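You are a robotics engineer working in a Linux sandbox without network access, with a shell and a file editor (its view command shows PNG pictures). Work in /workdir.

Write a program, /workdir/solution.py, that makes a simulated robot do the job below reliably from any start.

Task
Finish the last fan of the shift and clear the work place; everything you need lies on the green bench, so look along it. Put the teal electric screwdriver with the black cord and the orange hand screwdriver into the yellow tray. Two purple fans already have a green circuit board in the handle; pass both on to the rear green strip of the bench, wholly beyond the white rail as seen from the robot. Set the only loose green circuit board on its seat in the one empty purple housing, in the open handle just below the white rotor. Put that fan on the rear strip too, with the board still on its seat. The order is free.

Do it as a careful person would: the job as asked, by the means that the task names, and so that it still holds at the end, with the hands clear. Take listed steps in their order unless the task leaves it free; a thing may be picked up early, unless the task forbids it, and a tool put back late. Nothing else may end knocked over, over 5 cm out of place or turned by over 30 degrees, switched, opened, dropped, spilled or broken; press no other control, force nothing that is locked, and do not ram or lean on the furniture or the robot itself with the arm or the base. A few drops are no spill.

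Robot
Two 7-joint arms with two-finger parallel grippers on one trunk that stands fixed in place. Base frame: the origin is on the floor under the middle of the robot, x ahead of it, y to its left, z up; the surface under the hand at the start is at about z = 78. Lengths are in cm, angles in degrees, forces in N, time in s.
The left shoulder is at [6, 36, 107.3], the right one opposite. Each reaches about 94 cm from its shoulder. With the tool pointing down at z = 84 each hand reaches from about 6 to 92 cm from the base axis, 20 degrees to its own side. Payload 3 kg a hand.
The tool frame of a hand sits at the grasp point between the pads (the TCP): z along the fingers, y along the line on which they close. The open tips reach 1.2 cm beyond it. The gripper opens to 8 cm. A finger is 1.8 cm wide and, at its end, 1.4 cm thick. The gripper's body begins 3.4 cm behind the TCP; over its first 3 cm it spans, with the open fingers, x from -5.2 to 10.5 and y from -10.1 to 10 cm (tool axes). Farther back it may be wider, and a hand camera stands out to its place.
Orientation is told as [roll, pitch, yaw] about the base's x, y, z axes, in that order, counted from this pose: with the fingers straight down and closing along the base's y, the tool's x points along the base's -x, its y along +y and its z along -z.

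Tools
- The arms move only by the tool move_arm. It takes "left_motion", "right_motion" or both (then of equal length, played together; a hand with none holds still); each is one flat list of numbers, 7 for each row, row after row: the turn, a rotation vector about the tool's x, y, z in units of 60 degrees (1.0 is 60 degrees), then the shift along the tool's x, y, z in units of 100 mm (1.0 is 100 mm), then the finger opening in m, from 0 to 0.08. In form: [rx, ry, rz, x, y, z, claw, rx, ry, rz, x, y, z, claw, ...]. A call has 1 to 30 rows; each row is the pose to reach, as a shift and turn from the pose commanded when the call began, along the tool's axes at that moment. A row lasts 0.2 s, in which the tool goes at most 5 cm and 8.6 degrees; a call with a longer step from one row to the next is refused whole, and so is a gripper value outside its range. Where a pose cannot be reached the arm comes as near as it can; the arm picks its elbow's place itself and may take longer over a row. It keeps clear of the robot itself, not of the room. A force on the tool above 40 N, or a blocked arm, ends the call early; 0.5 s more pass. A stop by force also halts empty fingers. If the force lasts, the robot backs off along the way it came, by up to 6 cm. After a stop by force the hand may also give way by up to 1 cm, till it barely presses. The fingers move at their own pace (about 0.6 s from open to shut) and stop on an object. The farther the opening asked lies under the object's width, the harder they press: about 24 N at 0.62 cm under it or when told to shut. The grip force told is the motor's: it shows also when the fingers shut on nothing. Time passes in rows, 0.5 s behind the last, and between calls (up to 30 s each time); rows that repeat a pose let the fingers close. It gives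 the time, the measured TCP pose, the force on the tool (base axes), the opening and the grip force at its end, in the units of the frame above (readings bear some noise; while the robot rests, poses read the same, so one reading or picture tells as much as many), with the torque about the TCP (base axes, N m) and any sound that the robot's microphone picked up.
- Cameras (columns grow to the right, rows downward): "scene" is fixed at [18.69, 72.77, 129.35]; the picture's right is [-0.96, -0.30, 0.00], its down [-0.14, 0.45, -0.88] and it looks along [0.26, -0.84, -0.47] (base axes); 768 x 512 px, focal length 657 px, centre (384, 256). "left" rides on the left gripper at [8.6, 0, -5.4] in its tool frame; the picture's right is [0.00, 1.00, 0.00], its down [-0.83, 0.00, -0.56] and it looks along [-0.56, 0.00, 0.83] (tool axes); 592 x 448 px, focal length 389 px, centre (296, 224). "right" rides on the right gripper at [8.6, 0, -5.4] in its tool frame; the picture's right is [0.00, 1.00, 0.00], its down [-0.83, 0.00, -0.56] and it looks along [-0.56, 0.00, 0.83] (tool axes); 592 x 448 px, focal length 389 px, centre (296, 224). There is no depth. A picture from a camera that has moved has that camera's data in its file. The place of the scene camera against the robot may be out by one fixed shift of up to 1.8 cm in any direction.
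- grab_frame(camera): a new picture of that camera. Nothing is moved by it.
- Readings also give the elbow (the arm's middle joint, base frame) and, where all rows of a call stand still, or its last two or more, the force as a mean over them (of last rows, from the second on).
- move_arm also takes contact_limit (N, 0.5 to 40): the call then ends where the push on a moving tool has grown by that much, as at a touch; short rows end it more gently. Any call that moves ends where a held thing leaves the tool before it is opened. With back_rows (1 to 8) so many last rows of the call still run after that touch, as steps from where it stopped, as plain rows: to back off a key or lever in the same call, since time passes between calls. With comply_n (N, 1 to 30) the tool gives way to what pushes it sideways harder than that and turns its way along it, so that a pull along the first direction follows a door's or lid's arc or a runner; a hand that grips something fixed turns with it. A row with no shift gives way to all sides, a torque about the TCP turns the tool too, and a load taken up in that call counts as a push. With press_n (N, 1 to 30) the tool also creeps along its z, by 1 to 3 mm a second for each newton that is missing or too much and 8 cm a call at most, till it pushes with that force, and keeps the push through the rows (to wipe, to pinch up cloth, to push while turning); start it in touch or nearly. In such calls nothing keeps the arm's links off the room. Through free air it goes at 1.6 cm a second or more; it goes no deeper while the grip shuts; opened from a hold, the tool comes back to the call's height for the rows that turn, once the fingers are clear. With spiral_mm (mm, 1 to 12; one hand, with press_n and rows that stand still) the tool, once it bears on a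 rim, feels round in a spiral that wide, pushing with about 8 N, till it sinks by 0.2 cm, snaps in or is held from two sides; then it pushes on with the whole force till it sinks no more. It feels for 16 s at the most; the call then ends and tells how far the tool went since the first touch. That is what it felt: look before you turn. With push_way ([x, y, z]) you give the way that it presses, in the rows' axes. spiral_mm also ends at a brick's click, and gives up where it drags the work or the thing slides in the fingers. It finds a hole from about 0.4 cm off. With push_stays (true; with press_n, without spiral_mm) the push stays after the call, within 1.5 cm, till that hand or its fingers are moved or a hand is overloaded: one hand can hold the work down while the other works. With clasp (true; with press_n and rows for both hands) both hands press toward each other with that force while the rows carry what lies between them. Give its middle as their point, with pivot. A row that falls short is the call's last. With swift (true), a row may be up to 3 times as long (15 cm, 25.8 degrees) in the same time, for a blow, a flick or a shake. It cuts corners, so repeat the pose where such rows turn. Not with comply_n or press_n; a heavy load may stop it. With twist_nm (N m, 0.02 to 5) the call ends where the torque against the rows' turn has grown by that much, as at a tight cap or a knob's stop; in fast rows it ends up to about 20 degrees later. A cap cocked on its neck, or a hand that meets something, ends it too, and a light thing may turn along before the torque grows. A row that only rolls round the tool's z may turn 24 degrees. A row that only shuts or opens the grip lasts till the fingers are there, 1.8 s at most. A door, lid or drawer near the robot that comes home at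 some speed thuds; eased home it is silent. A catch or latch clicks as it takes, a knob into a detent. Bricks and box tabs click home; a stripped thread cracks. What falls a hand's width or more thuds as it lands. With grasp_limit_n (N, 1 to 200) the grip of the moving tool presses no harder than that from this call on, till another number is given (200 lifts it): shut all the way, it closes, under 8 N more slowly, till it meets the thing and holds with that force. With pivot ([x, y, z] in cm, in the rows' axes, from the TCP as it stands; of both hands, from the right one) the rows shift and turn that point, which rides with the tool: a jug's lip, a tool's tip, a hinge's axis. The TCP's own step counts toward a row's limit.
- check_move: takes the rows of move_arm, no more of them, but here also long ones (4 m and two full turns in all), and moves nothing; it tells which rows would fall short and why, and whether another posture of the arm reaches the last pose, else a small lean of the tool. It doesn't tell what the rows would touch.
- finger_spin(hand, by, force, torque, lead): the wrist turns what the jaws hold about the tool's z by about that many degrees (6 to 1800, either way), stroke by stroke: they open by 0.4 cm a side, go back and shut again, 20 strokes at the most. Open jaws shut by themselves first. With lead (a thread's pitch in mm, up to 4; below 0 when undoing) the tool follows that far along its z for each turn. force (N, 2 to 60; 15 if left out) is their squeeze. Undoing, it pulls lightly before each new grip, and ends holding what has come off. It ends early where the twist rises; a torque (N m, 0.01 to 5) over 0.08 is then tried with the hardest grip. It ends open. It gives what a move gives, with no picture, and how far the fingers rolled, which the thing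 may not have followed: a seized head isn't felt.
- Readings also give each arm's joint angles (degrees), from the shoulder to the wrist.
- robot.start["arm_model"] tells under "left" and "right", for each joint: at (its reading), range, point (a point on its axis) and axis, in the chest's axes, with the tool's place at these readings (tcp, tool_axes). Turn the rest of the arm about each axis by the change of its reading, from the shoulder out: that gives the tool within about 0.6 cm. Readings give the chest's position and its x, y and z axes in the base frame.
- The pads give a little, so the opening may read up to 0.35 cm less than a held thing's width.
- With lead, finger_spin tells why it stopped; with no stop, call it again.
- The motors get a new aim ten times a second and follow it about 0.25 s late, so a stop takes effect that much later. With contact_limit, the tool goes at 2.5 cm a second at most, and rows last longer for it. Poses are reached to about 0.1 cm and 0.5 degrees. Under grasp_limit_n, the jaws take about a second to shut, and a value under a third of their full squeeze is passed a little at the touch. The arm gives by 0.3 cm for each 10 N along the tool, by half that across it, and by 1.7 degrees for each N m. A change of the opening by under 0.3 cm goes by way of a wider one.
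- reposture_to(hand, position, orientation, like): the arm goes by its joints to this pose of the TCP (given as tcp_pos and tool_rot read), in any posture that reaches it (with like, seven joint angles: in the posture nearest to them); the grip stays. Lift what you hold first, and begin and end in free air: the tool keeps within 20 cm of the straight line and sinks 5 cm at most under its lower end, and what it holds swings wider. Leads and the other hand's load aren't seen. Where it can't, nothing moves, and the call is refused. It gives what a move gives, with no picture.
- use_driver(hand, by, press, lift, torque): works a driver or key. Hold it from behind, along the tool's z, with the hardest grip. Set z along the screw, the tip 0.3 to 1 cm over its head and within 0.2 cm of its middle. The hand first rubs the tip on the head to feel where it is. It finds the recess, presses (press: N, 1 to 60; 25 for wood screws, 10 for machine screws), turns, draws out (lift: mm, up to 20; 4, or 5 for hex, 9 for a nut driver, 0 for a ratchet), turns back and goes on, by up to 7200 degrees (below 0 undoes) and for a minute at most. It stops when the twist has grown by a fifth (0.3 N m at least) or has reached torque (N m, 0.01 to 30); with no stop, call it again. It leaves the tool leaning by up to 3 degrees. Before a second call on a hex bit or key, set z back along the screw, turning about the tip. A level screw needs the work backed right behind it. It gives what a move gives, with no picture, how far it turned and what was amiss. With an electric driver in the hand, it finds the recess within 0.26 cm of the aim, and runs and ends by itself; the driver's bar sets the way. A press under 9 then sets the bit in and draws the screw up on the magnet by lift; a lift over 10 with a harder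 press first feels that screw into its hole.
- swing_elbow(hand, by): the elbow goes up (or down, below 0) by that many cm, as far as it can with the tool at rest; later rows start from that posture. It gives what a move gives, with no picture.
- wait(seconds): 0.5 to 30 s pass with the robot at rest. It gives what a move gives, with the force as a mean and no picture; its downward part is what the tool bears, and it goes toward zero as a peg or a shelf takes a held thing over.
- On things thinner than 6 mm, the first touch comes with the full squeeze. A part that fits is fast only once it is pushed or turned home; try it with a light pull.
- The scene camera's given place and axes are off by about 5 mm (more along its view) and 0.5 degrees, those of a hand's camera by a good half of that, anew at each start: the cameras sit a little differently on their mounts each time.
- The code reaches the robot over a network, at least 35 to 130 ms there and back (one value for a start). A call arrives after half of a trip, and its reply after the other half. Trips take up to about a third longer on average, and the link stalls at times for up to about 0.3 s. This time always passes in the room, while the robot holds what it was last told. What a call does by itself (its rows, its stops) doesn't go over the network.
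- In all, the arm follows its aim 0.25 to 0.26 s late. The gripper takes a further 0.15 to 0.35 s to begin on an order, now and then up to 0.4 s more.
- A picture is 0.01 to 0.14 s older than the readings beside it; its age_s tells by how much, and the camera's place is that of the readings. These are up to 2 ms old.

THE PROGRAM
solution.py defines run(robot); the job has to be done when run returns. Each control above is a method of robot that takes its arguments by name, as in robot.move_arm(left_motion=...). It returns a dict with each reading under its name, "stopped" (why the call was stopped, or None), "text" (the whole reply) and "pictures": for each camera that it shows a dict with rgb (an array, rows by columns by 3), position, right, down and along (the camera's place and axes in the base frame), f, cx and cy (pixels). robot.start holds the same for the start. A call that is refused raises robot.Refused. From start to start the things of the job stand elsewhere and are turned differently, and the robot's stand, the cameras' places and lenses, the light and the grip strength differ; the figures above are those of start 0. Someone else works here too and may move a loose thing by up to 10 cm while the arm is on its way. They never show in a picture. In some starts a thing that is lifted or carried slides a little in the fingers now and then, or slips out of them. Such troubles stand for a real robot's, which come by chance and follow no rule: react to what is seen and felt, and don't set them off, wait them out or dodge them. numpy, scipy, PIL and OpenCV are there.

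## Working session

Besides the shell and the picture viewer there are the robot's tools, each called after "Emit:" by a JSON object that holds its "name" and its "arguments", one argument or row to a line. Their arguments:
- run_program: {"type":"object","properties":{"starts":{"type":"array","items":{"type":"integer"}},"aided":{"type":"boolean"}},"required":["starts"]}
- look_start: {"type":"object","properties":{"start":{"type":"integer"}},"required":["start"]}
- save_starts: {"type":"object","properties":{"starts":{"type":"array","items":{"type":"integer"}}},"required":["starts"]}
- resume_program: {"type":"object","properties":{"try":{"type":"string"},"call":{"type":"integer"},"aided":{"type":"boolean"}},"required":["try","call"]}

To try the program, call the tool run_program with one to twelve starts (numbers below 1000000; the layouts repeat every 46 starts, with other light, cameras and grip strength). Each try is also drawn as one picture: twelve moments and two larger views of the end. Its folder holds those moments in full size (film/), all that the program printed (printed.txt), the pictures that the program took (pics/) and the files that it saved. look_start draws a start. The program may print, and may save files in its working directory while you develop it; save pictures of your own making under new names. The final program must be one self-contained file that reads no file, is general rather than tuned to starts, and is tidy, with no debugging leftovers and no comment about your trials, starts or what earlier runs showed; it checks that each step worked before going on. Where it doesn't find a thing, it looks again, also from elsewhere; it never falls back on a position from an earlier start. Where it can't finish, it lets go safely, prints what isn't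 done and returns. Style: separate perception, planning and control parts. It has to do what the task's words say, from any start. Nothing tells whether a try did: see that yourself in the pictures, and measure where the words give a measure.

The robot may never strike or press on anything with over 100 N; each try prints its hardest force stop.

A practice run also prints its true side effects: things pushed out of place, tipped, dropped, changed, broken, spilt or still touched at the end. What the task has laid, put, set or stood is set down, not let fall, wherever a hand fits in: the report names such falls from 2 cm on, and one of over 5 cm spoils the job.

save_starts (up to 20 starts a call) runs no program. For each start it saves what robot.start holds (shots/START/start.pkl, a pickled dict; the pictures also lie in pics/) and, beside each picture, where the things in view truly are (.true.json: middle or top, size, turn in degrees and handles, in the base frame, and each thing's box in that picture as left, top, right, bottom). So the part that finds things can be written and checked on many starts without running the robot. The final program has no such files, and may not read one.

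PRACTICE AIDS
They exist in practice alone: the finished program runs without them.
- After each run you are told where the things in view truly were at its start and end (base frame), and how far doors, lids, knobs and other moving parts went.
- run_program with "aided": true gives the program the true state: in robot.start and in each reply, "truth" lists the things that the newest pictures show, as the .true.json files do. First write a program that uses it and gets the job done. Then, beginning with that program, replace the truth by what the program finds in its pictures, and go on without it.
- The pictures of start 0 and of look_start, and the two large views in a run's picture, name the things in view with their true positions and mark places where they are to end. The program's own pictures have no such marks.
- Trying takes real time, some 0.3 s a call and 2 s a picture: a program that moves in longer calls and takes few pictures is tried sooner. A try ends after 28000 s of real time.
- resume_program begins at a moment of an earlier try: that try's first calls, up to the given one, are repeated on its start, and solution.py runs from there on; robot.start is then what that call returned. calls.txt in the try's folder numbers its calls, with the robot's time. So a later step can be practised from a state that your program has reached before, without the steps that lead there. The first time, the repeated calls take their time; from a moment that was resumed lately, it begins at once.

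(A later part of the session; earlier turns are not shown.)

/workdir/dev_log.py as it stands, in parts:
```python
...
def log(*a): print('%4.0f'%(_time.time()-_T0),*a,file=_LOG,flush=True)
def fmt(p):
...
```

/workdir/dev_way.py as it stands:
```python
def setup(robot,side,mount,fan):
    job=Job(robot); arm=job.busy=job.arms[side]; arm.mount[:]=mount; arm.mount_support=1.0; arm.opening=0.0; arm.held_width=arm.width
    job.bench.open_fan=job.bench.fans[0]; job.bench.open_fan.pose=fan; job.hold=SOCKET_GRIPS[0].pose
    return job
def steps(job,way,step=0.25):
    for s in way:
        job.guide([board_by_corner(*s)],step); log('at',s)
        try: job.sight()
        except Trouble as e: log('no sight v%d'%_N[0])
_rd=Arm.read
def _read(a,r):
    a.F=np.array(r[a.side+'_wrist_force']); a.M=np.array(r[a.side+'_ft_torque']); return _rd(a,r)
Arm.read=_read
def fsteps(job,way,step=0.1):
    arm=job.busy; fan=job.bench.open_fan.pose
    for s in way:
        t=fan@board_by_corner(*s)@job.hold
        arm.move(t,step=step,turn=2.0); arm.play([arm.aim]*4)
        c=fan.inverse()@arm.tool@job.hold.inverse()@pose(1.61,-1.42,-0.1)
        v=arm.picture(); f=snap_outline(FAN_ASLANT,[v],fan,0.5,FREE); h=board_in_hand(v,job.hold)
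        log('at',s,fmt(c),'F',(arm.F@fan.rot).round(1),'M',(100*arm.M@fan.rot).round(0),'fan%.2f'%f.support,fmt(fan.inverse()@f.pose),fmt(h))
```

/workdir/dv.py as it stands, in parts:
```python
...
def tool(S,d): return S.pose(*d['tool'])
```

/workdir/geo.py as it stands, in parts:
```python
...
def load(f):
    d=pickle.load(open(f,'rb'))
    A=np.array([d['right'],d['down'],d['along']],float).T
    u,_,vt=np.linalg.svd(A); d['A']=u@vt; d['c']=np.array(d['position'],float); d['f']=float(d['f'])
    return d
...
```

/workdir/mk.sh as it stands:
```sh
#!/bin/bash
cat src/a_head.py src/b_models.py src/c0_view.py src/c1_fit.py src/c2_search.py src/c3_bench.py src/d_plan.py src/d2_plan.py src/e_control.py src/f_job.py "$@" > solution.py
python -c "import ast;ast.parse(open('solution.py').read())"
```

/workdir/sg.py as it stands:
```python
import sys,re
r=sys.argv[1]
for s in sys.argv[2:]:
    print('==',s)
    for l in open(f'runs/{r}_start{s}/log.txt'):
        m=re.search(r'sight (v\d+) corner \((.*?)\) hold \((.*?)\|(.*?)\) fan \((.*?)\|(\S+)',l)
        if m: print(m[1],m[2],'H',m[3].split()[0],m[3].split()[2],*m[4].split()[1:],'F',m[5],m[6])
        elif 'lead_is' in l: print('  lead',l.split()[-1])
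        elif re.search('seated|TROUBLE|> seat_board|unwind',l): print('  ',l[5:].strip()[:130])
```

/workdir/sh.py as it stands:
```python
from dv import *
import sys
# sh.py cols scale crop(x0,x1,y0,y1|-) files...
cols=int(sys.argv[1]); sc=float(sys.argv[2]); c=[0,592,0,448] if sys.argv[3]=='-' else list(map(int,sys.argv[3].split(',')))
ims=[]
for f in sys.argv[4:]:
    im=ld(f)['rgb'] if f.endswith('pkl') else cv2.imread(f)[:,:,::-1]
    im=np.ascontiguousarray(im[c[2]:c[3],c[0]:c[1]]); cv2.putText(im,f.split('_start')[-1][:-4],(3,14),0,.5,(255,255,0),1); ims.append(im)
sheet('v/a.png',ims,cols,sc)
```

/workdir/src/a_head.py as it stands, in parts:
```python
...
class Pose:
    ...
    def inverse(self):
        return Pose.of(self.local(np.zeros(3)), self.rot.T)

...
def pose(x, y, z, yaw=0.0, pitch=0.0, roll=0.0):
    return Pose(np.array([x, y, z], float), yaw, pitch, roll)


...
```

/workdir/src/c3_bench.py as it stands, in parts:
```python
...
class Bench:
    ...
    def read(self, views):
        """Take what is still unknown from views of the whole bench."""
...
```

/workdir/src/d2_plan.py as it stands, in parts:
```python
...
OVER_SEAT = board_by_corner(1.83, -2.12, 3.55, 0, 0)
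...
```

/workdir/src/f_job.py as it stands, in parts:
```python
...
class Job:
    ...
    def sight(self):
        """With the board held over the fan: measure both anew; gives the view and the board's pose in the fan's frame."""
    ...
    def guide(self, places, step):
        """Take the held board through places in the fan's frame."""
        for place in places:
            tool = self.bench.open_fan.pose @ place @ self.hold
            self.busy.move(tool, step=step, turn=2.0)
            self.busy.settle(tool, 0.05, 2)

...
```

Emit:
{"name": "run_program", "arguments": {
  "starts": [5,4,10,11,12,13]
}}

```text
start 5: the program ran to its end; ended at 383 s after 241 calls; force stops 0; side effects: none; picture: runs/031_start5/film.png
truly, at the start (base frame, cm): electric screwdriver middle [34.7, -21.0, 79.9], turned 7.0 degrees; yellow tray middle [58.8, -36.6, 80.1], turned 176.0 degrees; hand screwdriver middle [43.4, 21.9, 79.5], turned -8.0 degrees; right finished fan housing middle [68.0, 23.7, 81.3], turned -93.0 degrees; rear bench strip top [89.0, 6.0, 78.0], turned -90.0 degrees; left finished fan housing middle [68.0, 33.0, 81.3], turned -96.0 degrees; circuit board middle [60.0, -7.8, 78.4], turned -173.0 degrees; current fan board seat top [48.8, 7.6, 80.8], turned -135.0 degrees; current fan housing middle [49.5, 7.4, 80.5], turned -135.0 degrees; motor lead middle [67.2, 25.5, 82.6]; display lead middle [66.3, 23.0, 82.4]; display lead middle [67.0, 31.2, 82.6]; wide display plug middle [63.3, 23.7, 81.6], turned 57.0 degrees; fitted circuit board middle [67.3, 23.5, 82.1], turned -93.0 degrees; narrow motor plug middle [65.6, 26.5, 81.5], turned -93.0 degrees; motor lead middle [66.5, 33.7, 82.4]
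truly, at the end (base frame, cm): electric screwdriver middle [34.7, -21.0, 79.9], turned 7.0 degrees; yellow tray middle [58.8, -36.6, 80.1], turned 176.0 degrees; hand screwdriver middle [43.4, 21.9, 79.5], turned -8.0 degrees; right finished fan housing middle [68.0, 23.7, 81.3], turned -93.0 degrees; rear bench strip top [89.0, 6.0, 78.0], turned -90.0 degrees; left finished fan housing middle [68.0, 33.0, 81.3], turned -96.0 degrees; circuit board middle [39.1, 12.5, 81.2], turned -132.0 degrees; current fan board seat top [39.1, 12.4, 80.8], turned -132.0 degrees; current fan housing middle [39.8, 12.2, 80.5], turned -132.0 degrees; screwdriver plug middle [62.6, -66.0, 86.5], turned -90.0 degrees; screwdriver cord middle [43.7, -58.8, 78.6]; narrow motor plug middle [63.4, 33.6, 81.6], turned 4.0 degrees
truly, parts that move: current fan rotor turns from 0 (shut) to 360 (open) degrees: 0 at the start, -1.6 to 0.2 on the way, -1.1 at the end; start lever turns from 0 (shut) to 8 (open) degrees: -0 at the start, -0 to -0 on the way, -0 at the end; voltage knob turns from 0 (shut) to 240 (open) degrees: 0 at the start, 0 to 0 on the way, 0 at the end; tester switch turns from 0 (shut) to 24 (open) degrees: -0 at the start, -0 to -0 on the way, -0 at the end; screwdriver bit turns from 0 (shut) to 360 (open) degrees: -0 at the start, -0 to -0 on the way, -0 at the end; right finished fan rotor turns from 0 (shut) to 360 (open) degrees: -0 at the start, -0 to -0 on the way, -0 at the end; direction switch slides from 0 (shut) to 14 (open) mm: 0 at the start, 0 to 0 on the way, 0 at the end; torque ring turns from 0 (shut) to 180 (open) degrees: 45 at the start, 45 to 45 on the way, 45 at the end
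board onto its seat: the held board or the fan under it is not where it should be
All done.

start 4: the program ran to its end; ended at 271 s after 164 calls; force stops 0; side effects: none; picture: runs/031_start4/film.png
truly, at the start (base frame, cm): electric screwdriver middle [34.7, -16.0, 79.9], turned 7.0 degrees; yellow tray middle [55.8, -29.7, 80.0], turned -91.0 degrees; hand screwdriver middle [43.9, 32.3, 79.5], turned -175.0 degrees; right finished fan housing middle [68.0, 28.7, 81.3], turned -93.0 degrees; rear bench strip top [89.0, 11.0, 78.0], turned -90.0 degrees; left finished fan housing middle [68.0, 38.0, 81.3], turned -96.0 degrees; circuit board middle [61.8, 8.0, 78.4], turned 147.0 degrees; current fan board seat top [45.9, 13.9, 80.8], turned -68.0 degrees; current fan housing middle [46.4, 14.4, 80.5], turned -68.0 degrees; current fan rotor middle [50.9, 16.2, 82.0], turned to 0.0 degrees (shut 0.0, open 360.0); motor lead middle [44.5, 15.1, 81.6]; display lead middle [45.3, 12.9, 81.6]; narrow motor plug middle [41.7, 13.7, 80.8], turned 46.0 degrees; wide display plug middle [42.4, 11.9, 80.8], turned 17.0 degrees; wide display plug middle [63.3, 28.7, 81.6], turned 57.0 degrees; display lead middle [66.3, 28.0, 82.4]
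truly, at the end (base frame, cm): electric screwdriver middle [34.7, -16.0, 79.9], turned 7.0 degrees; yellow tray middle [55.8, -29.7, 80.0], turned -91.0 degrees; hand screwdriver middle [43.9, 32.3, 79.5], turned -175.0 degrees; right finished fan housing middle [68.0, 28.7, 81.3], turned -93.0 degrees; rear bench strip top [89.0, 11.0, 78.0], turned -90.0 degrees; left finished fan housing middle [68.0, 38.0, 81.3], turned -96.0 degrees; circuit board middle [45.9, 16.5, 81.2], turned -70.0 degrees; current fan board seat top [45.9, 16.5, 80.8], turned -71.0 degrees; current fan housing middle [46.4, 17.0, 80.5], turned -71.0 degrees; screwdriver plug middle [62.6, -61.0, 86.5], turned -90.0 degrees; screwdriver cord middle [43.7, -53.8, 78.5]; narrow motor plug middle [63.4, 38.6, 81.6], turned 4.0 degrees; motor lead middle [66.5, 38.7, 82.4]; fitted circuit board middle [67.3, 37.7, 82.1], turned -96.0 degrees; display lead middle [67.0, 36.2, 82.6]; wide display plug middle [65.3, 35.6, 81.5], turned -96.0 degrees
truly, parts that move: current fan rotor turns from 0 (shut) to 360 (open) degrees: 0 at the start, -0.6 to 1.8 on the way, 1.8 at the end; torque ring turns from 0 (shut) to 180 (open) degrees: 45 at the start, 45 to 45 on the way, 45 at the end; screwdriver bit turns from 0 (shut) to 360 (open) degrees: -0 at the start, -0 to -0 on the way, -0 at the end; right finished fan rotor turns from 0 (shut) to 360 (open) degrees: -0 at the start, -0 to -0 on the way, -0 at the end; direction switch slides from 0 (shut) to 14 (open) mm: 0 at the start, 0 to 0 on the way, 0 at the end; start lever turns from 0 (shut) to 8 (open) degrees: -0 at the start, -0 to -0 on the way, -0 at the end
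All done.

start 10: the program ran to its end; ended at 249 s after 160 calls; force stops 0; side effects: none; picture: runs/031_start10/film.png
truly, at the start (base frame, cm): electric screwdriver middle [24.7, -20.9, 79.9], turned 7.0 degrees; yellow tray middle [46.0, -38.1, 80.0], turned 178.0 degrees; hand screwdriver middle [37.8, 29.9, 79.5], turned -74.0 degrees; right finished fan housing middle [58.0, 23.7, 81.3], turned -93.0 degrees; rear bench strip top [79.0, 6.0, 78.0], turned -90.0 degrees; left finished fan housing middle [58.0, 33.0, 81.3], turned -96.0 degrees; circuit board middle [52.8, 10.7, 78.4], turned -113.0 degrees; current fan board seat top [26.6, 6.2, 80.8], turned 1.0 degrees; current fan housing middle [26.3, 6.8, 80.5], turned 1.0 degrees; display lead middle [57.0, 31.2, 82.6]; left finished fan rotor middle [62.8, 32.5, 82.8], turned to -0.0 degrees (shut 0.0, open 360.0); motor lead middle [57.2, 25.5, 82.6]; right finished fan rotor middle [62.8, 23.5, 82.8], turned to -0.0 degrees (shut 0.0, open 360.0); motor lead middle [56.5, 33.7, 82.4]; fitted circuit board middle [57.3, 32.8, 82.1], turned -96.0 degrees; display lead middle [56.3, 23.0, 82.4]
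truly, at the end (base frame, cm): electric screwdriver middle [24.7, -20.9, 79.9], turned 7.0 degrees; yellow tray middle [46.0, -38.1, 80.0], turned 178.0 degrees; hand screwdriver middle [37.8, 29.9, 79.5], turned -74.0 degrees; right finished fan housing middle [58.0, 23.7, 81.3], turned -93.0 degrees; rear bench strip top [79.0, 6.0, 78.0], turned -90.0 degrees; left finished fan housing middle [58.0, 33.0, 81.3], turned -96.0 degrees; circuit board middle [27.5, 7.2, 81.2], turned -3.0 degrees; current fan board seat top [27.5, 7.2, 80.8], turned -3.0 degrees; current fan housing middle [27.2, 7.8, 80.5], turned -3.0 degrees; screwdriver plug middle [52.6, -66.0, 86.5], turned -90.0 degrees; voltage knob middle [35.8, 69.7, 84.9], turned to 0.0 degrees (shut 0.0, open 240.0); tester switch middle [29.7, 69.7, 83.9], turned to -0.0 degrees (shut 0.0, open 24.0); screwdriver cord middle [33.7, -58.8, 78.6]; motor tester middle [35.5, 75.5, 81.0], turned -90.0 degrees; tester cord middle [49.3, 80.3, 79.0]; motor lead middle [56.5, 33.7, 82.4]
truly, parts that move: left finished fan rotor turns from 0 (shut) to 360 (open) degrees: -0 at the start, -0 to -0 on the way, -0 at the end; right finished fan rotor turns from 0 (shut) to 360 (open) degrees: -0 at the start, -0 to -0 on the way, -0 at the end; voltage knob turns from 0 (shut) to 240 (open) degrees: 0 at the start, 0 to 0 on the way, 0 at the end; current fan rotor turns from 0 (shut) to 360 (open) degrees: 0 at the start, 0 to 1.5 on the way, 1.1 at the end; tester switch turns from 0 (shut) to 24 (open) degrees: -0 at the start, -0 to -0 on the way, -0 at the end; direction switch slides from 0 (shut) to 14 (open) mm: 0 at the start, 0 to 0 on the way, 0 at the end; torque ring turns from 0 (shut) to 180 (open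) degrees: 45 at the start, 45 to 45 on the way, 45 at the end; screwdriver bit turns from 0 (shut) to 360 (open) degrees: -0 at the start, -0 to -0 on the way, -0 at the end
All done.

start 11: the program ran to its end; ended at 56 s after 41 calls; force stops 0; side effects: none; picture: runs/031_start11/film.png
truly, at the start (base frame, cm): electric screwdriver middle [24.8, -10.9, 79.9], turned 7.0 degrees; yellow tray middle [44.8, -23.0, 80.0], turned 179.0 degrees; hand screwdriver middle [35.1, 34.9, 79.5], turned 28.0 degrees; right finished fan housing middle [58.0, 33.7, 81.3], turned -93.0 degrees; rear bench strip top [79.0, 16.0, 78.0], turned -90.0 degrees; left finished fan housing middle [58.0, 43.0, 81.3], turned -96.0 degrees; circuit board middle [41.8, 22.4, 78.4], turned -97.0 degrees; current fan board seat top [32.1, 14.7, 80.8], turned -89.0 degrees; current fan housing middle [32.8, 15.0, 80.5], turned -89.0 degrees; narrow motor plug middle [53.4, 43.6, 81.6], turned 4.0 degrees; motor lead middle [56.5, 43.7, 82.4]; display lead middle [57.0, 41.2, 82.6]; fitted circuit board middle [57.3, 42.8, 82.1], turned -96.0 degrees; wide display plug middle [55.3, 40.6, 81.5], turned -96.0 degrees; screw tray middle [38.2, 0.1, 79.5], turned -100.0 degrees; current fan rotor middle [37.6, 15.1, 82.0], turned to 0.0 degrees (shut 0.0, open 360.0)
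truly, at the end (base frame, cm): electric screwdriver middle [24.8, -10.9, 79.9], turned 7.0 degrees; yellow tray middle [44.8, -23.0, 80.0], turned 179.0 degrees; hand screwdriver middle [35.1, 34.9, 79.5], turned 28.0 degrees; right finished fan housing middle [58.0, 33.7, 81.3], turned -93.0 degrees; rear bench strip top [79.0, 16.0, 78.0], turned -90.0 degrees; left finished fan housing middle [58.0, 43.0, 81.3], turned -96.0 degrees; circuit board middle [41.8, 22.4, 78.4], turned -97.0 degrees; current fan board seat top [32.1, 14.7, 80.8], turned -89.0 degrees; current fan housing middle [32.8, 15.0, 80.5], turned -89.0 degrees; screw tray middle [38.2, 0.1, 79.5], turned -100.0 degrees; current fan rotor middle [37.6, 15.1, 82.0], turned to 0.0 degrees (shut 0.0, open 360.0); display lead middle [31.2, 14.0, 81.6]; motor lead middle [31.2, 16.4, 81.6]; voltage knob middle [35.8, 79.7, 84.9], turned to 0.0 degrees (shut 0.0, open 240.0); narrow motor plug middle [53.4, 43.6, 81.6], turned 4.0 degrees; motor lead middle [56.5, 43.7, 82.4]
truly, parts that move: current fan rotor turns from 0 (shut) to 360 (open) degrees: 0 at the start, 0 to 0 on the way, 0 at the end; torque ring turns from 0 (shut) to 180 (open) degrees: 45 at the start, 45 to 45 on the way, 45 at the end; screwdriver bit turns from 0 (shut) to 360 (open) degrees: -0 at the start, -0 to -0 on the way, -0 at the end; voltage knob turns from 0 (shut) to 240 (open) degrees: 0 at the start, 0 to 0 on the way, 0 at the end
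survey of the bench, and with it the whole job: the left arm fell short
survey of the bench, and with it the whole job: the left arm fell short
survey of the bench, and with it the whole job: the left arm fell short
survey of the bench, and with it the whole job: the left arm fell short
Not done: survey of the bench, and with it the whole job

start 12: the program ran to its end; ended at 296 s after 181 calls; force stops 0; side effects: none; picture: runs/031_start12/film.png
truly, at the start (base frame, cm): electric screwdriver middle [24.7, -20.9, 79.9], turned 7.0 degrees; yellow tray middle [45.5, -37.3, 80.0], turned -93.0 degrees; hand screwdriver middle [29.5, 23.0, 79.5], turned 128.0 degrees; right finished fan housing middle [58.0, 23.7, 81.3], turned -93.0 degrees; rear bench strip top [79.0, 6.0, 78.0], turned -90.0 degrees; left finished fan housing middle [58.0, 33.0, 81.3], turned -96.0 degrees; circuit board middle [51.6, -11.9, 78.4], turned -173.0 degrees; current fan board seat top [29.0, 7.2, 80.8], turned -88.0 degrees; current fan housing middle [29.7, 7.6, 80.5], turned -88.0 degrees; right finished fan rotor middle [62.8, 23.5, 82.8], turned to -0.0 degrees (shut 0.0, open 360.0); motor lead middle [57.2, 25.5, 82.6]; display lead middle [56.3, 23.0, 82.4]; display lead middle [57.0, 31.2, 82.6]; left finished fan rotor middle [62.8, 32.5, 82.8], turned to -0.0 degrees (shut 0.0, open 360.0); fitted circuit board middle [57.3, 23.5, 82.1], turned -93.0 degrees; narrow motor plug middle [55.6, 26.5, 81.5], turned -93.0 degrees
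truly, at the end (base frame, cm): electric screwdriver middle [24.7, -20.9, 79.9], turned 7.0 degrees; yellow tray middle [45.5, -37.3, 80.0], turned -93.0 degrees; hand screwdriver middle [29.5, 23.0, 79.5], turned 128.0 degrees; right finished fan housing middle [58.0, 23.7, 81.3], turned -93.0 degrees; rear bench strip top [79.0, 6.0, 78.0], turned -90.0 degrees; left finished fan housing middle [58.0, 33.0, 81.3], turned -96.0 degrees; circuit board middle [31.5, 7.3, 81.2], turned -89.0 degrees; current fan board seat top [31.6, 7.3, 80.8], turned -90.0 degrees; current fan housing middle [32.2, 7.6, 80.5], turned -90.0 degrees; screwdriver plug middle [52.6, -66.0, 86.5], turned -90.0 degrees; voltage knob middle [35.8, 69.7, 84.9], turned to 0.0 degrees (shut 0.0, open 240.0); screwdriver cord middle [33.6, -59.0, 78.5]; motor tester middle [35.5, 75.5, 81.0], turned -90.0 degrees; tester cord middle [49.3, 80.3, 79.0]; motor lead middle [56.5, 33.7, 82.4]; tester plug middle [52.6, 89.0, 86.5], turned -90.0 degrees
truly, parts that move: right finished fan rotor turns from 0 (shut) to 360 (open) degrees: -0 at the start, -0 to -0 on the way, -0 at the end; left finished fan rotor turns from 0 (shut) to 360 (open) degrees: -0 at the start, -0 to -0 on the way, -0 at the end; voltage knob turns from 0 (shut) to 240 (open) degrees: 0 at the start, 0 to 0 on the way, 0 at the end; current fan rotor turns from 0 (shut) to 360 (open) degrees: 0 at the start, 0 to 2.7 on the way, 2.2 at the end; direction switch slides from 0 (shut) to 14 (open) mm: 0 at the start, 0 to 0 on the way, 0 at the end; torque ring turns from 0 (shut) to 180 (open) degrees: 45 at the start, 45 to 45 on the way, 45 at the end; screwdriver bit turns from 0 (shut) to 360 (open) degrees: -0 at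 the start, -0 to -0 on the way, -0 at the end
All done.

start 13: the program ran to its end; ended at 331 s after 201 calls; force stops 0; side effects: none; picture: runs/031_start13/film.png
truly, at the start (base frame, cm): electric screwdriver middle [24.8, -20.9, 79.9], turned 7.0 degrees; yellow tray middle [45.8, -34.6, 80.0], turned -91.0 degrees; hand screwdriver middle [29.6, 17.5, 79.5], turned -160.0 degrees; right finished fan housing middle [58.0, 23.7, 81.3], turned -93.0 degrees; rear bench strip top [79.0, 6.0, 78.0], turned -90.0 degrees; left finished fan housing middle [58.0, 33.0, 81.3], turned -96.0 degrees; circuit board middle [49.4, -7.7, 78.4], turned 91.0 degrees; current fan board seat top [29.5, 3.9, 80.8], turned -107.0 degrees; current fan housing middle [30.2, 4.0, 80.5], turned -107.0 degrees; display lead middle [56.3, 23.0, 82.4]; wide display plug middle [53.3, 23.7, 81.6], turned 57.0 degrees; motor lead middle [57.2, 25.5, 82.6]; fitted circuit board middle [57.3, 23.5, 82.1], turned -93.0 degrees; narrow motor plug middle [55.6, 26.5, 81.5], turned -93.0 degrees; display lead middle [57.0, 31.3, 82.6]; wide display plug middle [55.3, 30.7, 81.5], turned -96.0 degrees
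truly, at the end (base frame, cm): electric screwdriver middle [24.8, -20.9, 79.9], turned 7.0 degrees; yellow tray middle [45.8, -34.6, 80.0], turned -91.0 degrees; hand screwdriver middle [29.6, 17.5, 79.5], turned -160.0 degrees; right finished fan housing middle [58.0, 23.7, 81.3], turned -93.0 degrees; left finished fan housing middle [58.0, 33.0, 81.3], turned -96.0 degrees; circuit board middle [29.4, 6.2, 81.2], turned -46.0 degrees; current fan board seat top [29.5, 6.3, 80.8], turned -46.0 degrees; current fan housing middle [29.7, 6.9, 80.5], turned -46.0 degrees; screwdriver plug middle [52.6, -66.0, 86.5], turned -90.0 degrees; voltage knob middle [35.8, 69.7, 84.9], turned to 0.0 degrees (shut 0.0, open 240.0); tester switch middle [29.7, 69.7, 83.9], turned to -0.0 degrees (shut 0.0, open 24.0); screwdriver cord middle [33.7, -58.8, 78.5]; motor tester middle [35.5, 75.5, 81.0], turned -90.0 degrees; tester cord middle [49.2, 80.3, 79.0]; tester plug middle [52.6, 89.0, 86.5], turned -90.0 degrees; fitted circuit board middle [57.3, 32.8, 82.1], turned -96.0 degrees
truly, parts that move: direction switch slides from 0 (shut) to 14 (open) mm: 0 at the start, 0 to 0 on the way, 0 at the end; current fan rotor turns from 0 (shut) to 360 (open) degrees: 0 at the start, -2.8 to 0.2 on the way, -1.2 at the end; torque ring turns from 0 (shut) to 180 (open) degrees: 45 at the start, 45 to 45 on the way, 45 at the end; start lever turns from 0 (shut) to 8 (open) degrees: -0 at the start, -0 to -0 on the way, -0 at the end; right finished fan rotor turns from 0 (shut) to 360 (open) degrees: -0 at the start, -0 to -0 on the way, -0 at the end; left finished fan rotor turns from 0 (shut) to 360 (open) degrees: -0 at the start, -0 to -0 on the way, -0 at the end; voltage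 knob turns from 0 (shut) to 240 (open) degrees: 0 at the start, 0 to 0 on the way, 0 at the end; tester switch turns from 0 (shut) to 24 (open) degrees: -0 at the start, -0 to -0 on the way, -0 at the end
All done.
```

```bash
cd /workdir && python sg.py 031 5 4 10 12 13; cat runs/031_start11/log.txt; cat runs/031_start11/calls.txt | cut -c1-200 | head -50
```

```text
== 5
   > seat_board  right None
   TROUBLE Unseen the held board or the fan under it is not where it should be (46.64 9.19 86.34|44.3 -24.0 -7.6) [51, 24, -6, 127, -
   > seat_board  right None
v33 0.22 -2.05 5.44|1.0 30.0 9.6 H -1.22 1.49 6.2 0.6 F -0.02 0.00 0.03 0.2
v34 0.21 -2.10 3.84|-0.1 29.5 8.2 H -1.24 1.46 6.0 0.6 F 0.03 0.04 0.00 0.0
v35 1.30 -2.10 3.04|-1.1 20.3 8.4 H -1.22 1.47 6.6 0.8 F 0.06 0.06 0.01 0.6
  lead True
v36 1.90 -2.10 3.66|0.7 -2.8 0.4 H -1.19 1.53 7.0 1.3 F -0.10 0.04 0.01 -0.5
v37 1.99 -2.12 3.51|1.5 -0.7 1.3 H -1.19 1.53 6.4 2.2 F -0.16 -0.05 -0.01 -1.3
v38 2.08 -2.02 3.57|1.7 -0.2 0.1 H -1.19 1.52 6.1 2.3 F -0.19 0.00 0.02 -1.7
v39 2.06 -2.05 3.60|1.1 -0.4 -0.4 H -1.17 1.52 5.8 2.0 F -0.18 -0.05 -0.03 -1.2
v40 1.80 -2.20 3.40|-0.7 -1.8 -0.4 H -1.15 1.51 4.2 1.6 F 0.08 -0.12 -0.08 0.4
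   seated False (0.04 -0.00 0.27|-0.7 -1.8 -0.4)
v41 1.83 -2.10 3.42|1.5 0.1 0.7 H -1.17 1.52 4.1 2.0 F 0.07 0.08 0.10 -1.4
v42 1.84 -2.10 3.53|-0.0 0.1 -0.1 H -1.18 1.50 4.1 1.9 F -0.02 0.00 -0.01 -0.0
v43 1.60 -1.80 3.60|6.0 -1.1 0.3 H -1.16 1.48 2.8 2.1 F 0.46 -0.21 0.04 -5.9
v44 1.74 -2.18 3.44|-0.2 3.0 -1.4 H -1.21 1.50 6.0 0.6 F -0.02 0.06 -0.01 -0.0
v45 1.84 -2.02 3.49|0.3 -0.5 0.2 H -1.21 1.51 5.9 0.8 F 0.01 -0.01 -0.01 0.0
v46 1.56 -1.80 3.52|3.0 0.0 -0.3 H -1.21 1.51 6.1 0.7 F 0.20 -0.21 0.00 -2.8
v47 1.80 -2.09 3.58|-0.4 0.2 0.1 H -1.21 1.50 6.1 0.8 F 0.03 -0.01 0.02 0.2
v48 1.83 -2.29 3.38|-0.4 -1.5 -0.2 H -1.16 1.54 4.6 0.4 F 0.05 -0.04 -0.12 0.7
   seated False (0.06 -0.10 0.27|-0.4 -1.5 -0.2)
   seated True (-0.03 -0.04 0.02|0.1 0.5 0.4)
== 4
   > seat_board  right None
v24 0.15 -2.01 5.38|0.2 30.5 8.8 H -1.21 1.53 6.6 0.7 F 0.05 0.02 0.02 0.2
v25 0.23 -1.92 3.75|0.8 30.5 7.8 H -1.20 1.56 7.0 0.0 F 0.01 -0.02 0.01 0.0
v26 1.37 -2.09 3.14|-1.7 19.8 7.9 H -1.20 1.53 6.6 0.5 F 0.13 0.02 -0.01 0.9
  lead True
v27 2.03 -2.11 3.71|0.7 -3.4 0.3 H -1.19 1.57 6.4 0.7 F -0.06 0.05 0.02 -0.5
v28 1.85 -2.19 3.56|0.3 -0.4 -0.1 H -1.21 1.54 6.1 0.7 F -0.04 0.03 0.01 -0.3
v29 1.85 -2.26 3.38|0.2 -0.6 -0.4 H -1.16 1.58 5.7 0.7 F -0.03 -0.11 -0.10 0.1
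   seated False (0.06 -0.08 0.29|0.2 -0.6 -0.4)
v30 1.80 -2.16 3.50|1.0 -0.1 0.1 H -1.20 1.53 5.7 0.7 F 0.13 0.08 0.09 -0.7
v31 1.88 -2.09 3.49|0.1 -0.0 0.0 H -1.21 1.53 5.8 0.6 F 0.01 0.02 0.02 0.0
v33 1.69 -2.12 3.53|1.3 -0.1 -0.2 H -1.20 1.52 5.8 0.6 F 0.15 -0.01 -0.01 -1.1
v34 1.83 -2.10 3.58|0.0 -0.1 0.4 H -1.20 1.53 5.7 0.7 F 0.02 0.02 -0.00 0.0
v35 1.75 -2.16 3.12|-0.1 -0.3 -0.6 H -1.18 1.55 5.4 0.1 F 0.12 -0.18 -0.00 -0.2
   seated True (-0.03 0.02 0.03|-0.1 -0.3 -0.6)
   seated True (-0.02 0.01 0.03|0.1 1.2 0.3)
== 10
   > seat_board  right None
v21 0.13 -1.90 5.40|0.6 30.5 9.6 H -1.28 1.50 6.6 1.1 F 0.02 -0.01 0.03 0.5
v22 0.24 -2.04 3.76|-0.3 29.5 8.0 H -1.28 1.50 6.1 1.3 F -0.00 -0.00 -0.01 0.2
v23 1.29 -1.99 3.11|-1.4 20.0 7.5 H -1.26 1.53 6.2 0.5 F 0.11 -0.07 0.02 1.5
  lead True
v24 1.79 -2.17 3.66|-0.6 -2.6 0.7 H -1.26 1.53 6.5 1.2 F 0.08 0.11 0.01 0.3
v25 1.64 -2.21 3.53|-0.5 0.2 0.0 H -1.26 1.54 6.7 1.1 F 0.07 0.04 -0.02 0.6
v26 1.85 -2.08 3.56|-0.1 -0.5 0.5 H -1.27 1.54 6.2 1.2 F 0.00 0.01 -0.01 0.0
v28 1.78 -2.90 3.85|1.0 -0.5 -2.5 H -1.31 1.33 5.8 -1.3 F 0.15 0.82 0.02 -1.5
v29 1.77 -2.13 3.58|-0.2 -0.0 -0.3 H -1.31 1.33 5.8 -1.2 F 0.05 0.04 -0.00 0.1
v30 1.80 -2.05 3.64|1.4 -1.5 0.9 H -1.28 1.34 4.2 -0.5 F 0.05 0.01 0.02 -2.0
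v31 1.84 -2.13 3.56|0.0 0.5 0.0 H -1.29 1.33 4.8 -0.6 F 0.08 0.04 -0.00 0.1
v32 1.69 -2.05 3.54|2.0 0.1 0.9 H -1.27 1.35 4.9 0.2 F 0.19 -0.06 -0.00 -1.8
v33 1.75 -2.21 3.47|-0.4 1.5 0.8 H -1.28 1.29 6.5 0.8 F 0.07 0.08 0.02 0.5
v34 1.81 -2.16 3.63|-0.0 -0.3 -1.3 H -1.29 1.31 5.8 -0.7 F 0.05 0.03 -0.03 0.0
   seated True (-0.04 -0.01 0.05|0.6 0.7 0.4)
== 12
   > seat_board  right None
v21 0.15 -2.06 5.57|0.3 29.8 8.0 H -1.19 1.50 5.9 -0.4 F 0.03 0.03 -0.03 0.2
v22 0.18 -1.93 3.77|-0.5 30.2 8.0 H -1.18 1.50 6.3 -0.3 F -0.03 -0.01 0.03 0.0
v23 1.19 -2.05 3.09|-2.0 19.9 7.8 H -1.20 1.51 6.1 -0.4 F 0.19 -0.10 0.01 2.4
  lead True
v24 2.09 -2.09 3.76|1.6 -3.5 -0.3 H -1.21 1.48 5.7 -0.9 F -0.10 0.01 0.01 -1.2
v25 2.03 -2.07 3.57|0.8 0.3 0.3 H -1.20 1.50 5.8 -0.5 F -0.16 -0.04 -0.02 -1.4
v26 1.88 -2.13 3.52|-0.6 -0.4 -0.0 H -1.22 1.48 5.4 -0.4 F 0.02 -0.00 0.00 0.2
v27 1.90 -2.29 3.41|-0.6 -0.4 -1.2 H -1.20 1.48 5.0 -1.7 F -0.08 -0.05 -0.06 0.4
   seated False (0.13 -0.09 0.31|-0.6 -0.4 -1.2)
v28 1.80 -2.21 3.33|0.0 1.0 0.8 H -1.15 1.53 5.8 -0.5 F 0.03 0.05 0.04 0.1
v29 1.89 -2.12 3.56|-0.1 0.1 -0.0 H -1.20 1.50 5.9 -0.5 F 0.02 -0.03 0.01 0.3
v30 1.88 -2.25 3.42|-0.5 -0.8 -0.9 H -1.18 1.48 4.9 -1.5 F -0.03 -0.08 -0.05 0.2
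   seated False (0.12 -0.05 0.31|-0.5 -0.8 -0.9)
v31 1.84 -2.14 3.38|0.8 0.7 1.1 H -1.18 1.52 5.4 -0.7 F 0.01 0.04 0.05 -0.6
v32 1.82 -2.14 3.60|-0.1 0.1 0.3 H -1.20 1.49 5.6 -0.4 F 0.01 -0.00 0.01 0.2
v34 1.91 -2.04 3.54|1.1 -0.5 0.5 H -1.18 1.51 5.2 0.1 F -0.05 -0.02 -0.01 -1.3
v35 1.72 -2.24 3.15|0.2 -0.3 0.1 H -1.14 1.52 4.9 0.4 F 0.15 -0.14 0.02 -0.4
   seated True (-0.06 -0.06 0.08|0.2 -0.3 0.1)
   seated False (-0.03 -0.07 0.04|-0.1 3.9 -0.9)
   seated True (-0.04 -0.06 0.04|0.4 0.9 0.3)
== 13
   > seat_board  left None
v24 0.14 -2.02 5.52|-0.5 30.8 7.6 H -1.24 1.39 6.6 0.1 F 0.07 -0.01 0.02 0.2
v25 0.15 -1.99 3.77|0.2 30.4 7.9 H -1.21 1.41 6.9 -0.2 F 0.01 0.00 0.02 0.0
v26 1.26 -2.14 3.09|-2.2 19.1 8.4 H -1.21 1.43 6.0 0.6 F 0.18 0.06 0.00 1.4
  lead True
v27 2.21 -2.00 3.71|2.7 -3.7 -0.1 H -1.18 1.49 5.5 0.5 F -0.22 0.06 0.00 -1.9
v28 2.02 -2.08 3.57|0.9 4.1 -1.0 H -1.29 1.27 9.5 -0.7 F -0.10 0.01 -0.01 -1.1
v29 2.13 -1.98 3.60|1.7 0.5 -0.2 H -1.32 1.22 10.2 -1.0 F -0.20 -0.06 -0.01 -1.5
v30 2.09 -2.01 3.71|2.4 -1.0 -1.3 H -1.36 1.20 9.1 -2.3 F -0.07 -0.03 -0.06 -2.6
v31 2.01 -2.21 3.69|1.5 -1.7 -0.6 H -1.35 1.17 7.6 -2.9 F -0.07 0.12 -0.01 -1.6
v32 1.96 -2.04 3.56|2.2 -0.2 -0.5 H -1.35 1.18 7.3 -3.1 F -0.06 0.04 0.05 -2.4
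v33 1.87 -2.02 3.43|1.0 0.8 1.5 H -1.27 1.24 8.1 -1.4 F -0.05 -0.04 -0.01 -0.5
v34 1.95 -1.99 3.57|1.8 -0.1 -1.0 H -1.33 1.20 8.3 -2.4 F 0.05 -0.06 0.02 -1.6
v35 1.88 -2.04 3.45|1.2 -2.6 2.3 H -1.22 1.42 5.6 -0.1 F -0.02 -0.04 -0.02 -1.4
v36 1.71 -2.13 3.45|-0.2 0.0 0.6 H -1.20 1.45 5.7 0.4 F 0.07 -0.03 0.06 0.4
v37 1.60 -2.03 3.52|0.7 2.0 1.0 H -1.23 1.43 7.5 1.6 F 0.13 -0.07 -0.01 -0.3
v38 1.83 -2.20 3.48|-0.3 0.1 0.6 H -1.21 1.46 7.6 1.7 F 0.01 0.00 -0.02 0.4
   unwind left (25.61 3.00 102.00|224.7 34.2 0.0) [-69, 0, 139, 148, -38, 55, -36]
   seated True (-0.02 -0.07 0.03|0.2 -0.2 0.1)
   0 > pursue  survey of the bench, and with it the whole job 
  14    unwind left (40.00 13.00 116.00|0.0 20.0 0.0) [-3, -18, 27, 120, 15, 95, 20]
  17    unwind failed a move was refused: it found no way there; nothing moved
  19    TROUBLE FellShort the left arm fell short (40.38 14.25 115.94|0.0 19.9 0.0) [-3, -18, 27, 121, 15, 95, 20]
  19    release at (40.38 14.25 115.94|0.0 19.9 0.0) w 8.02
  24    unwind left (42.00 58.00 112.00|0.0 0.0 0.0) [-3, -18, 26, 116, 15, 99, 20]
  41    unwind left (40.00 13.00 116.00|0.0 20.0 0.0) [-11, -20, 33, 120, 17, 95, 17]
  44    unwind failed a move was refused: it found no way there; nothing moved
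  46    TROUBLE FellShort the left arm fell short (40.55 14.66 115.80|0.0 20.1 0.0) [-11, -20, 33, 120, 17, 95, 17]
  46    release at (40.55 14.66 115.80|0.0 20.1 0.0) w 8.02
  52    unwind left (42.00 58.00 112.00|0.0 0.0 0.0) [-11, -19, 32, 116, 17, 100, 18]
  70    unwind left (40.00 13.00 116.00|0.0 20.0 0.0) [-13, -19, 34, 120, 16, 95, 17]
  73    unwind failed a move was refused: it found no way there; nothing moved
  75    TROUBLE FellShort the left arm fell short (41.15 15.31 115.79|0.2 19.7 0.1) [-13, -19, 34, 120, 16, 95, 17]
  75    release at (41.15 15.31 115.79|0.2 19.7 0.1) w 8.02
  81    unwind left (42.00 58.00 112.00|0.0 0.0 0.0) [-13, -19, 33, 116, 16, 99, 17]
 100    unwind left (40.00 13.00 116.00|0.0 20.0 0.0) [-11, -20, 34, 121, 17, 95, 18]
 102    unwind failed a move was refused: it found no way there; nothing moved
 105    TROUBLE FellShort the left arm fell short (40.34 14.27 115.74|0.0 19.7 0.1) [-11, -20, 34, 121, 17, 95, 18]
 105    release at (40.34 14.27 115.74|0.0 19.7 0.1) w 8.02
 110    unwind left (42.00 58.00 112.00|0.0 0.0 0.0) [-11, -20, 34, 120, 17, 96, 18]
 122 end
1 1.6 s move_arm
2 1.8 s grab_frame
3 4.9 s move_arm
4 5.8 s move_arm
5 6.9 s move_arm
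6 8.3 s move_arm
7 10.4 s move_arm
8 11.2 s move_arm
9 14.0 s reposture_to
10 16.6 s move_arm
11 16.7 s grab_frame
12 19.8 s move_arm
13 20.6 s move_arm
14 21.8 s move_arm
15 23.2 s move_arm
16 25.3 s move_arm
17 26.1 s move_arm
18 28.1 s reposture_to
19 29.9 s move_arm
20 30.0 s grab_frame
21 32.7 s move_arm
22 33.5 s move_arm
23 34.7 s move_arm
24 36.1 s move_arm
25 38.2 s move_arm
26 39.0 s move_arm
27 41.1 s reposture_to
28 43.0 s move_arm
29 43.1 s grab_frame
30 45.8 s move_arm
31 46.6 s move_arm
32 47.8 s move_arm
33 49.2 s move_arm
34 50.2 s move_arm
35 51.0 s move_arm
36 53.8 s reposture_to
37 55.8 s move_arm
```

```bash
cd /workdir && grep -n grab_frame runs/031_start4/calls.txt | awk -F: '{print NR": "$2}' | sed -n 24,30p; python - <<'E'
import pickle,numpy as np
d=pickle.load(open('runs/031_start4/v28.pkl','rb')); print(d['mount'].round(4).tolist(), d['tool'])
s=pickle.load(open('shots/11/start.pkl','rb')); print(s['left_tcp_pos'],s['right_tcp_pos'],s['right_elbow'])
E
grep -E "mount_from_fan|confirm v(19|2[0-3])" runs/031_start4/log.txt | cut -c1-200; cat dev_x.py
```

```text
24: 83 179.7 s grab_frame
25: 87 183.4 s grab_frame
26: 95 190.9 s grab_frame
27: 106 203.1 s grab_frame
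28: 110 206.2 s grab_frame
29: 120 216.7 s grab_frame
30: 122 218.2 s grab_frame
[-0.0027, 0.1272, -0.3573, -0.0929, 0.0199, 0.027] [np.float64(44.95), np.float64(17.84), np.float64(83.23), 111.5, 6.5, 0.8]
[43.37, 46.94, 108.76] [48.5, 1.66, 108.35] [13.35, -29.62, 138.24]
 324    mount_from_fan [v16 v17 v18 ..4] (46.47 17.50 78.00|-68.6 0.0 0.0) => fit0.98(46.47 17.50 78.00|-68.6 0.0 0.0)
 344    confirm v20 True circuit board(61.89 7.97 78.44|147.2 12.0 0.0) moved 0.0 0.99
def run(robot):
    job=setup(robot,'right',[-0.0301, 0.0644, 0.5923, 0.0296, 0.124, 0.054],None)
    job.hold=pose(-1.27,-0.6,1.51,180,8.2,0.5)
    f=job.busy.tool@job.hold.inverse()@OVER_SEAT.inverse(); job.bench.open_fan.pose=pose(*f.pos[:2],78,f.yaw)
    job.sight(); job.guide([OVER_SEAT],0.1); job.sight()
    fsteps(job,[(1.83,-2.1,3.5,3,4),(1.83,-2.1,3.35,3,4),(1.83,-2.1,3.25,3,4),(1.83,-2.1,3.17,3,4),(1.86,-2.24,3.15,3,4),(1.86,-2.23,3.15,3,2),(1.86,-2.23,3.15,3,0),(1.86,-2.23,3.15,1.5,0),(1.86,-2.22,3.14,0,0),(1.86,-2.22,3.08,0,0)])
```

```bash
cd /workdir && cat > dev_x.py <<'E'
def run(robot):
    job=setup(robot,'right',[-0.0027, 0.1272, -0.3573, -0.0929, 0.0199, 0.027],None)
    job.hold=pose(-1.21,-0.6,1.54,180,6.1,0.7)
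    f=job.busy.tool@job.hold.inverse()@OVER_SEAT.inverse(); job.bench.open_fan.pose=pose(*f.pos[:2],78,f.yaw)
    job.sight(); job.guide([OVER_SEAT],0.1); job.sight()
    fsteps(job,[(1.83,-2.08,3.5,5,8),(1.83,-2.08,3.4,5,8),(1.83,-2.08,3.3,5,8),(1.83,-2.08,3.22,5,8),(1.83,-2.08,3.15,5,8),(1.83,-2.16,3.15,5,8),(1.83,-2.24,3.15,5,8),(1.83,-2.32,3.15,5,8),(1.83,-2.32,3.15,2.5,4),(1.83,-2.32,3.15,0,0)])
E
python - <<'E'
s=open('/workdir/dev_way.py').read()
s=s.replace("log('at',s,fmt(c),'F'","rel=(f.pose.inverse()@arm.tool@(h or job.hold).inverse()@pose(1.61,-1.42,-0.1)); log('at',s,'rel',fmt(rel),'F'").replace("fmt(fan.inverse()@f.pose),fmt(h))","fmt(fan.inverse()@f.pose),fmt(h and job.hold.inverse()@h))")
open('/workdir/dev_way.py','w').write(s)
E
./mk.sh dev_log.py dev_way.py dev_x.py
```

```text
(no output)
```

Emit:
{"name": "resume_program", "arguments": {
  "try": "031_start4",
  "call": 110
}}

```text
start 4: the program ran to its end; ended at 233 s after 35 calls; force stops 0; side effects: board is still touched; fan lead is still touched; picture: runs/032_start4/film.png
truly, at the start (base frame, cm): electric screwdriver middle [34.7, -16.0, 79.9], turned 7.0 degrees; yellow tray middle [55.8, -29.7, 80.0], turned -91.0 degrees; hand screwdriver middle [43.9, 32.3, 79.5], turned -175.0 degrees; right finished fan housing middle [68.0, 28.7, 81.3], turned -93.0 degrees; rear bench strip top [89.0, 11.0, 78.0], turned -90.0 degrees; left finished fan housing middle [68.0, 38.0, 81.3], turned -96.0 degrees; circuit board middle [61.8, 8.0, 78.4], turned 147.0 degrees; current fan board seat top [45.9, 13.9, 80.8], turned -68.0 degrees; current fan housing middle [46.4, 14.4, 80.5], turned -68.0 degrees; current fan rotor middle [50.9, 16.2, 82.0], turned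 to 0.0 degrees (shut 0.0, open 360.0); motor lead middle [44.5, 15.1, 81.6]; display lead middle [45.3, 12.9, 81.6]; narrow motor plug middle [41.7, 13.7, 80.8], turned 46.0 degrees; wide display plug middle [42.4, 11.9, 80.8], turned 17.0 degrees; wide display plug middle [63.3, 28.7, 81.6], turned 57.0 degrees; display lead middle [66.3, 28.0, 82.4]
truly, at the end (base frame, cm): electric screwdriver middle [34.7, -16.0, 79.9], turned 7.0 degrees; yellow tray middle [55.8, -29.7, 80.0], turned -91.0 degrees; hand screwdriver middle [43.9, 32.3, 79.5], turned -175.0 degrees; right finished fan housing middle [68.0, 28.7, 81.3], turned -93.0 degrees; rear bench strip top [89.0, 11.0, 78.0], turned -90.0 degrees; left finished fan housing middle [68.0, 38.0, 81.3], turned -96.0 degrees; circuit board middle [46.5, 16.4, 81.5], turned -66.0 degrees; current fan board seat top [46.7, 16.0, 80.6], turned -54.0 degrees; current fan housing middle [47.0, 16.6, 80.4], turned -54.0 degrees; motor lead middle [45.0, 17.6, 81.4]; display lead middle [46.5, 14.8, 81.5]; narrow motor plug middle [42.7, 18.1, 79.9], turned -126.0 degrees; wide display plug middle [44.0, 13.4, 80.4], turned -73.0 degrees; current fan rotor middle [50.8, 19.4, 82.3], turned to -1.6 degrees (shut 0.0, open 360.0); wide display plug middle [63.3, 28.7, 81.6], turned 57.0 degrees; screw tray middle [48.2, -4.9, 79.5], turned -100.0 degrees
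truly, parts that move: current fan rotor turns from 0 (shut) to 360 (open) degrees: 0 at the start, -5.6 to 0.8 on the way, -1.6 at the end; torque ring turns from 0 (shut) to 180 (open) degrees: 45 at the start, 45 to 45 on the way, 45 at the end; screwdriver bit turns from 0 (shut) to 360 (open) degrees: -0 at the start, -0 to -0 on the way, -0 at the end; right finished fan rotor turns from 0 (shut) to 360 (open) degrees: -0 at the start, -0 to -0 on the way, -0 at the end
```

```bash
cd /workdir && cut -c5-230 runs/032_start4/log.txt; python sh.py 4 1.6 140,430,130,390 runs/032_start4/v{2,3,5,7,8,9,10,12}.pkl
```

```text
    sight v1 corner (1.50 -2.44 3.57|-1.1 -0.4 0.2) hold (-1.26 -0.59 1.49|179.2 5.9 0.7) fan (0.31 0.29 0.03|1.9 -0.0 0.0)
    sight v2 corner (1.55 -2.45 3.60|-1.5 0.2 0.1) hold (-1.26 -0.58 1.49|179.2 6.0 0.7) fan (0.27 0.21 0.01|1.4 -0.0 0.0)
 at (1.83, -2.08, 3.5, 5, 8) rel (0.96 -1.72 2.82|0.5 20.3 7.3) F [ 0.4 -0.6  0.4] M [-4.  2.  5.] fan0.14 (0.55 -0.25 0.04|0.5 0.1 -0.8) (0.30 0.06 -0.00|0.5 15.5 -2.0)
 at (1.83, -2.08, 3.4, 5, 8) rel (0.91 -1.62 2.61|0.1 19.5 9.1) F [0.4 0.1 0.1] M [-3. -1. -2.] fan0.15 (0.59 -0.42 0.20|0.9 -0.5 -1.8) (0.26 0.05 0.02|0.9 13.9 -1.2)
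 at (1.83, -2.08, 3.3, 5, 8) rel (0.94 -1.56 2.59|0.4 17.6 7.7) F [-1.1 -0.8  2.2] M [ 3. -0.  4.] fan0.15 (0.62 -0.39 0.24|0.0 -0.6 -1.6) (0.24 0.08 0.00|0.8 11.9 -2.2)
 at (1.83, -2.08, 3.22, 5, 8) rel (1.85 -2.28 2.80|1.3 16.8 4.5) F [-1.1 -1.   2.3] M [ 1. -3.  4.] fan0.13 (-0.13 0.58 0.14|-2.1 -1.1 2.8) (0.21 0.05 0.00|1.0 10.6 -0.9)
 at (1.83, -2.08, 3.15, 5, 8) rel (0.97 -1.69 2.83|-0.6 16.1 6.2) F [-0.2 -1.   2.3] M [-2. -5.  2.] fan0.14 (0.63 -0.18 0.07|0.2 -0.6 1.0) (0.22 0.04 -0.00|1.0 10.5 -1.1)
 at (1.83, -2.16, 3.15, 5, 8) rel (1.05 -1.86 2.89|-0.2 15.2 7.6) F [ 0.1 -0.4  0.1] M [-2. -1.  3.] fan0.14 (0.51 -0.16 -0.01|0.2 0.3 -0.1) (0.21 0.05 0.00|1.1 10.4 -0.7)
 at (1.83, -2.24, 3.15, 5, 8) rel (1.04 -2.56 2.90|-1.8 16.9 11.8) F [0.7 0.  0.9] M [-2. -0. -1.] fan0.15 (0.50 0.25 -0.25|2.9 -1.5 -4.2) (0.20 0.04 0.00|1.1 10.1 -0.7)
 at (1.83, -2.32, 3.15, 5, 8) rel (0.89 -2.27 2.75|-0.4 16.0 7.7) F [0.7 0.8 0.3] M [ 0.  0. -2.] fan0.14 (0.68 0.12 0.05|0.4 -1.2 -0.1) (0.17 0.04 0.02|1.0 9.8 -0.6)
 at (1.83, -2.32, 3.15, 2.5, 4) rel (2.45 -1.82 3.04|1.6 12.2 0.6) F [0.2 0.5 3. ] M [-0. -3.  2.] fan0.41 (-0.69 -0.07 -0.10|-2.3 -1.4 3.4) (0.13 0.01 0.03|0.5 7.9 -0.1)
 at (1.83, -2.32, 3.15, 0, 0) rel (1.82 -1.73 2.55|-0.1 12.1 -1.0) F [-1.  -0.4  4.5] M [8. 1. 2.] fan0.33 (0.01 -0.41 0.43|-0.9 -4.7 1.7) (0.11 0.01 0.02|0.6 7.0 0.5)
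```

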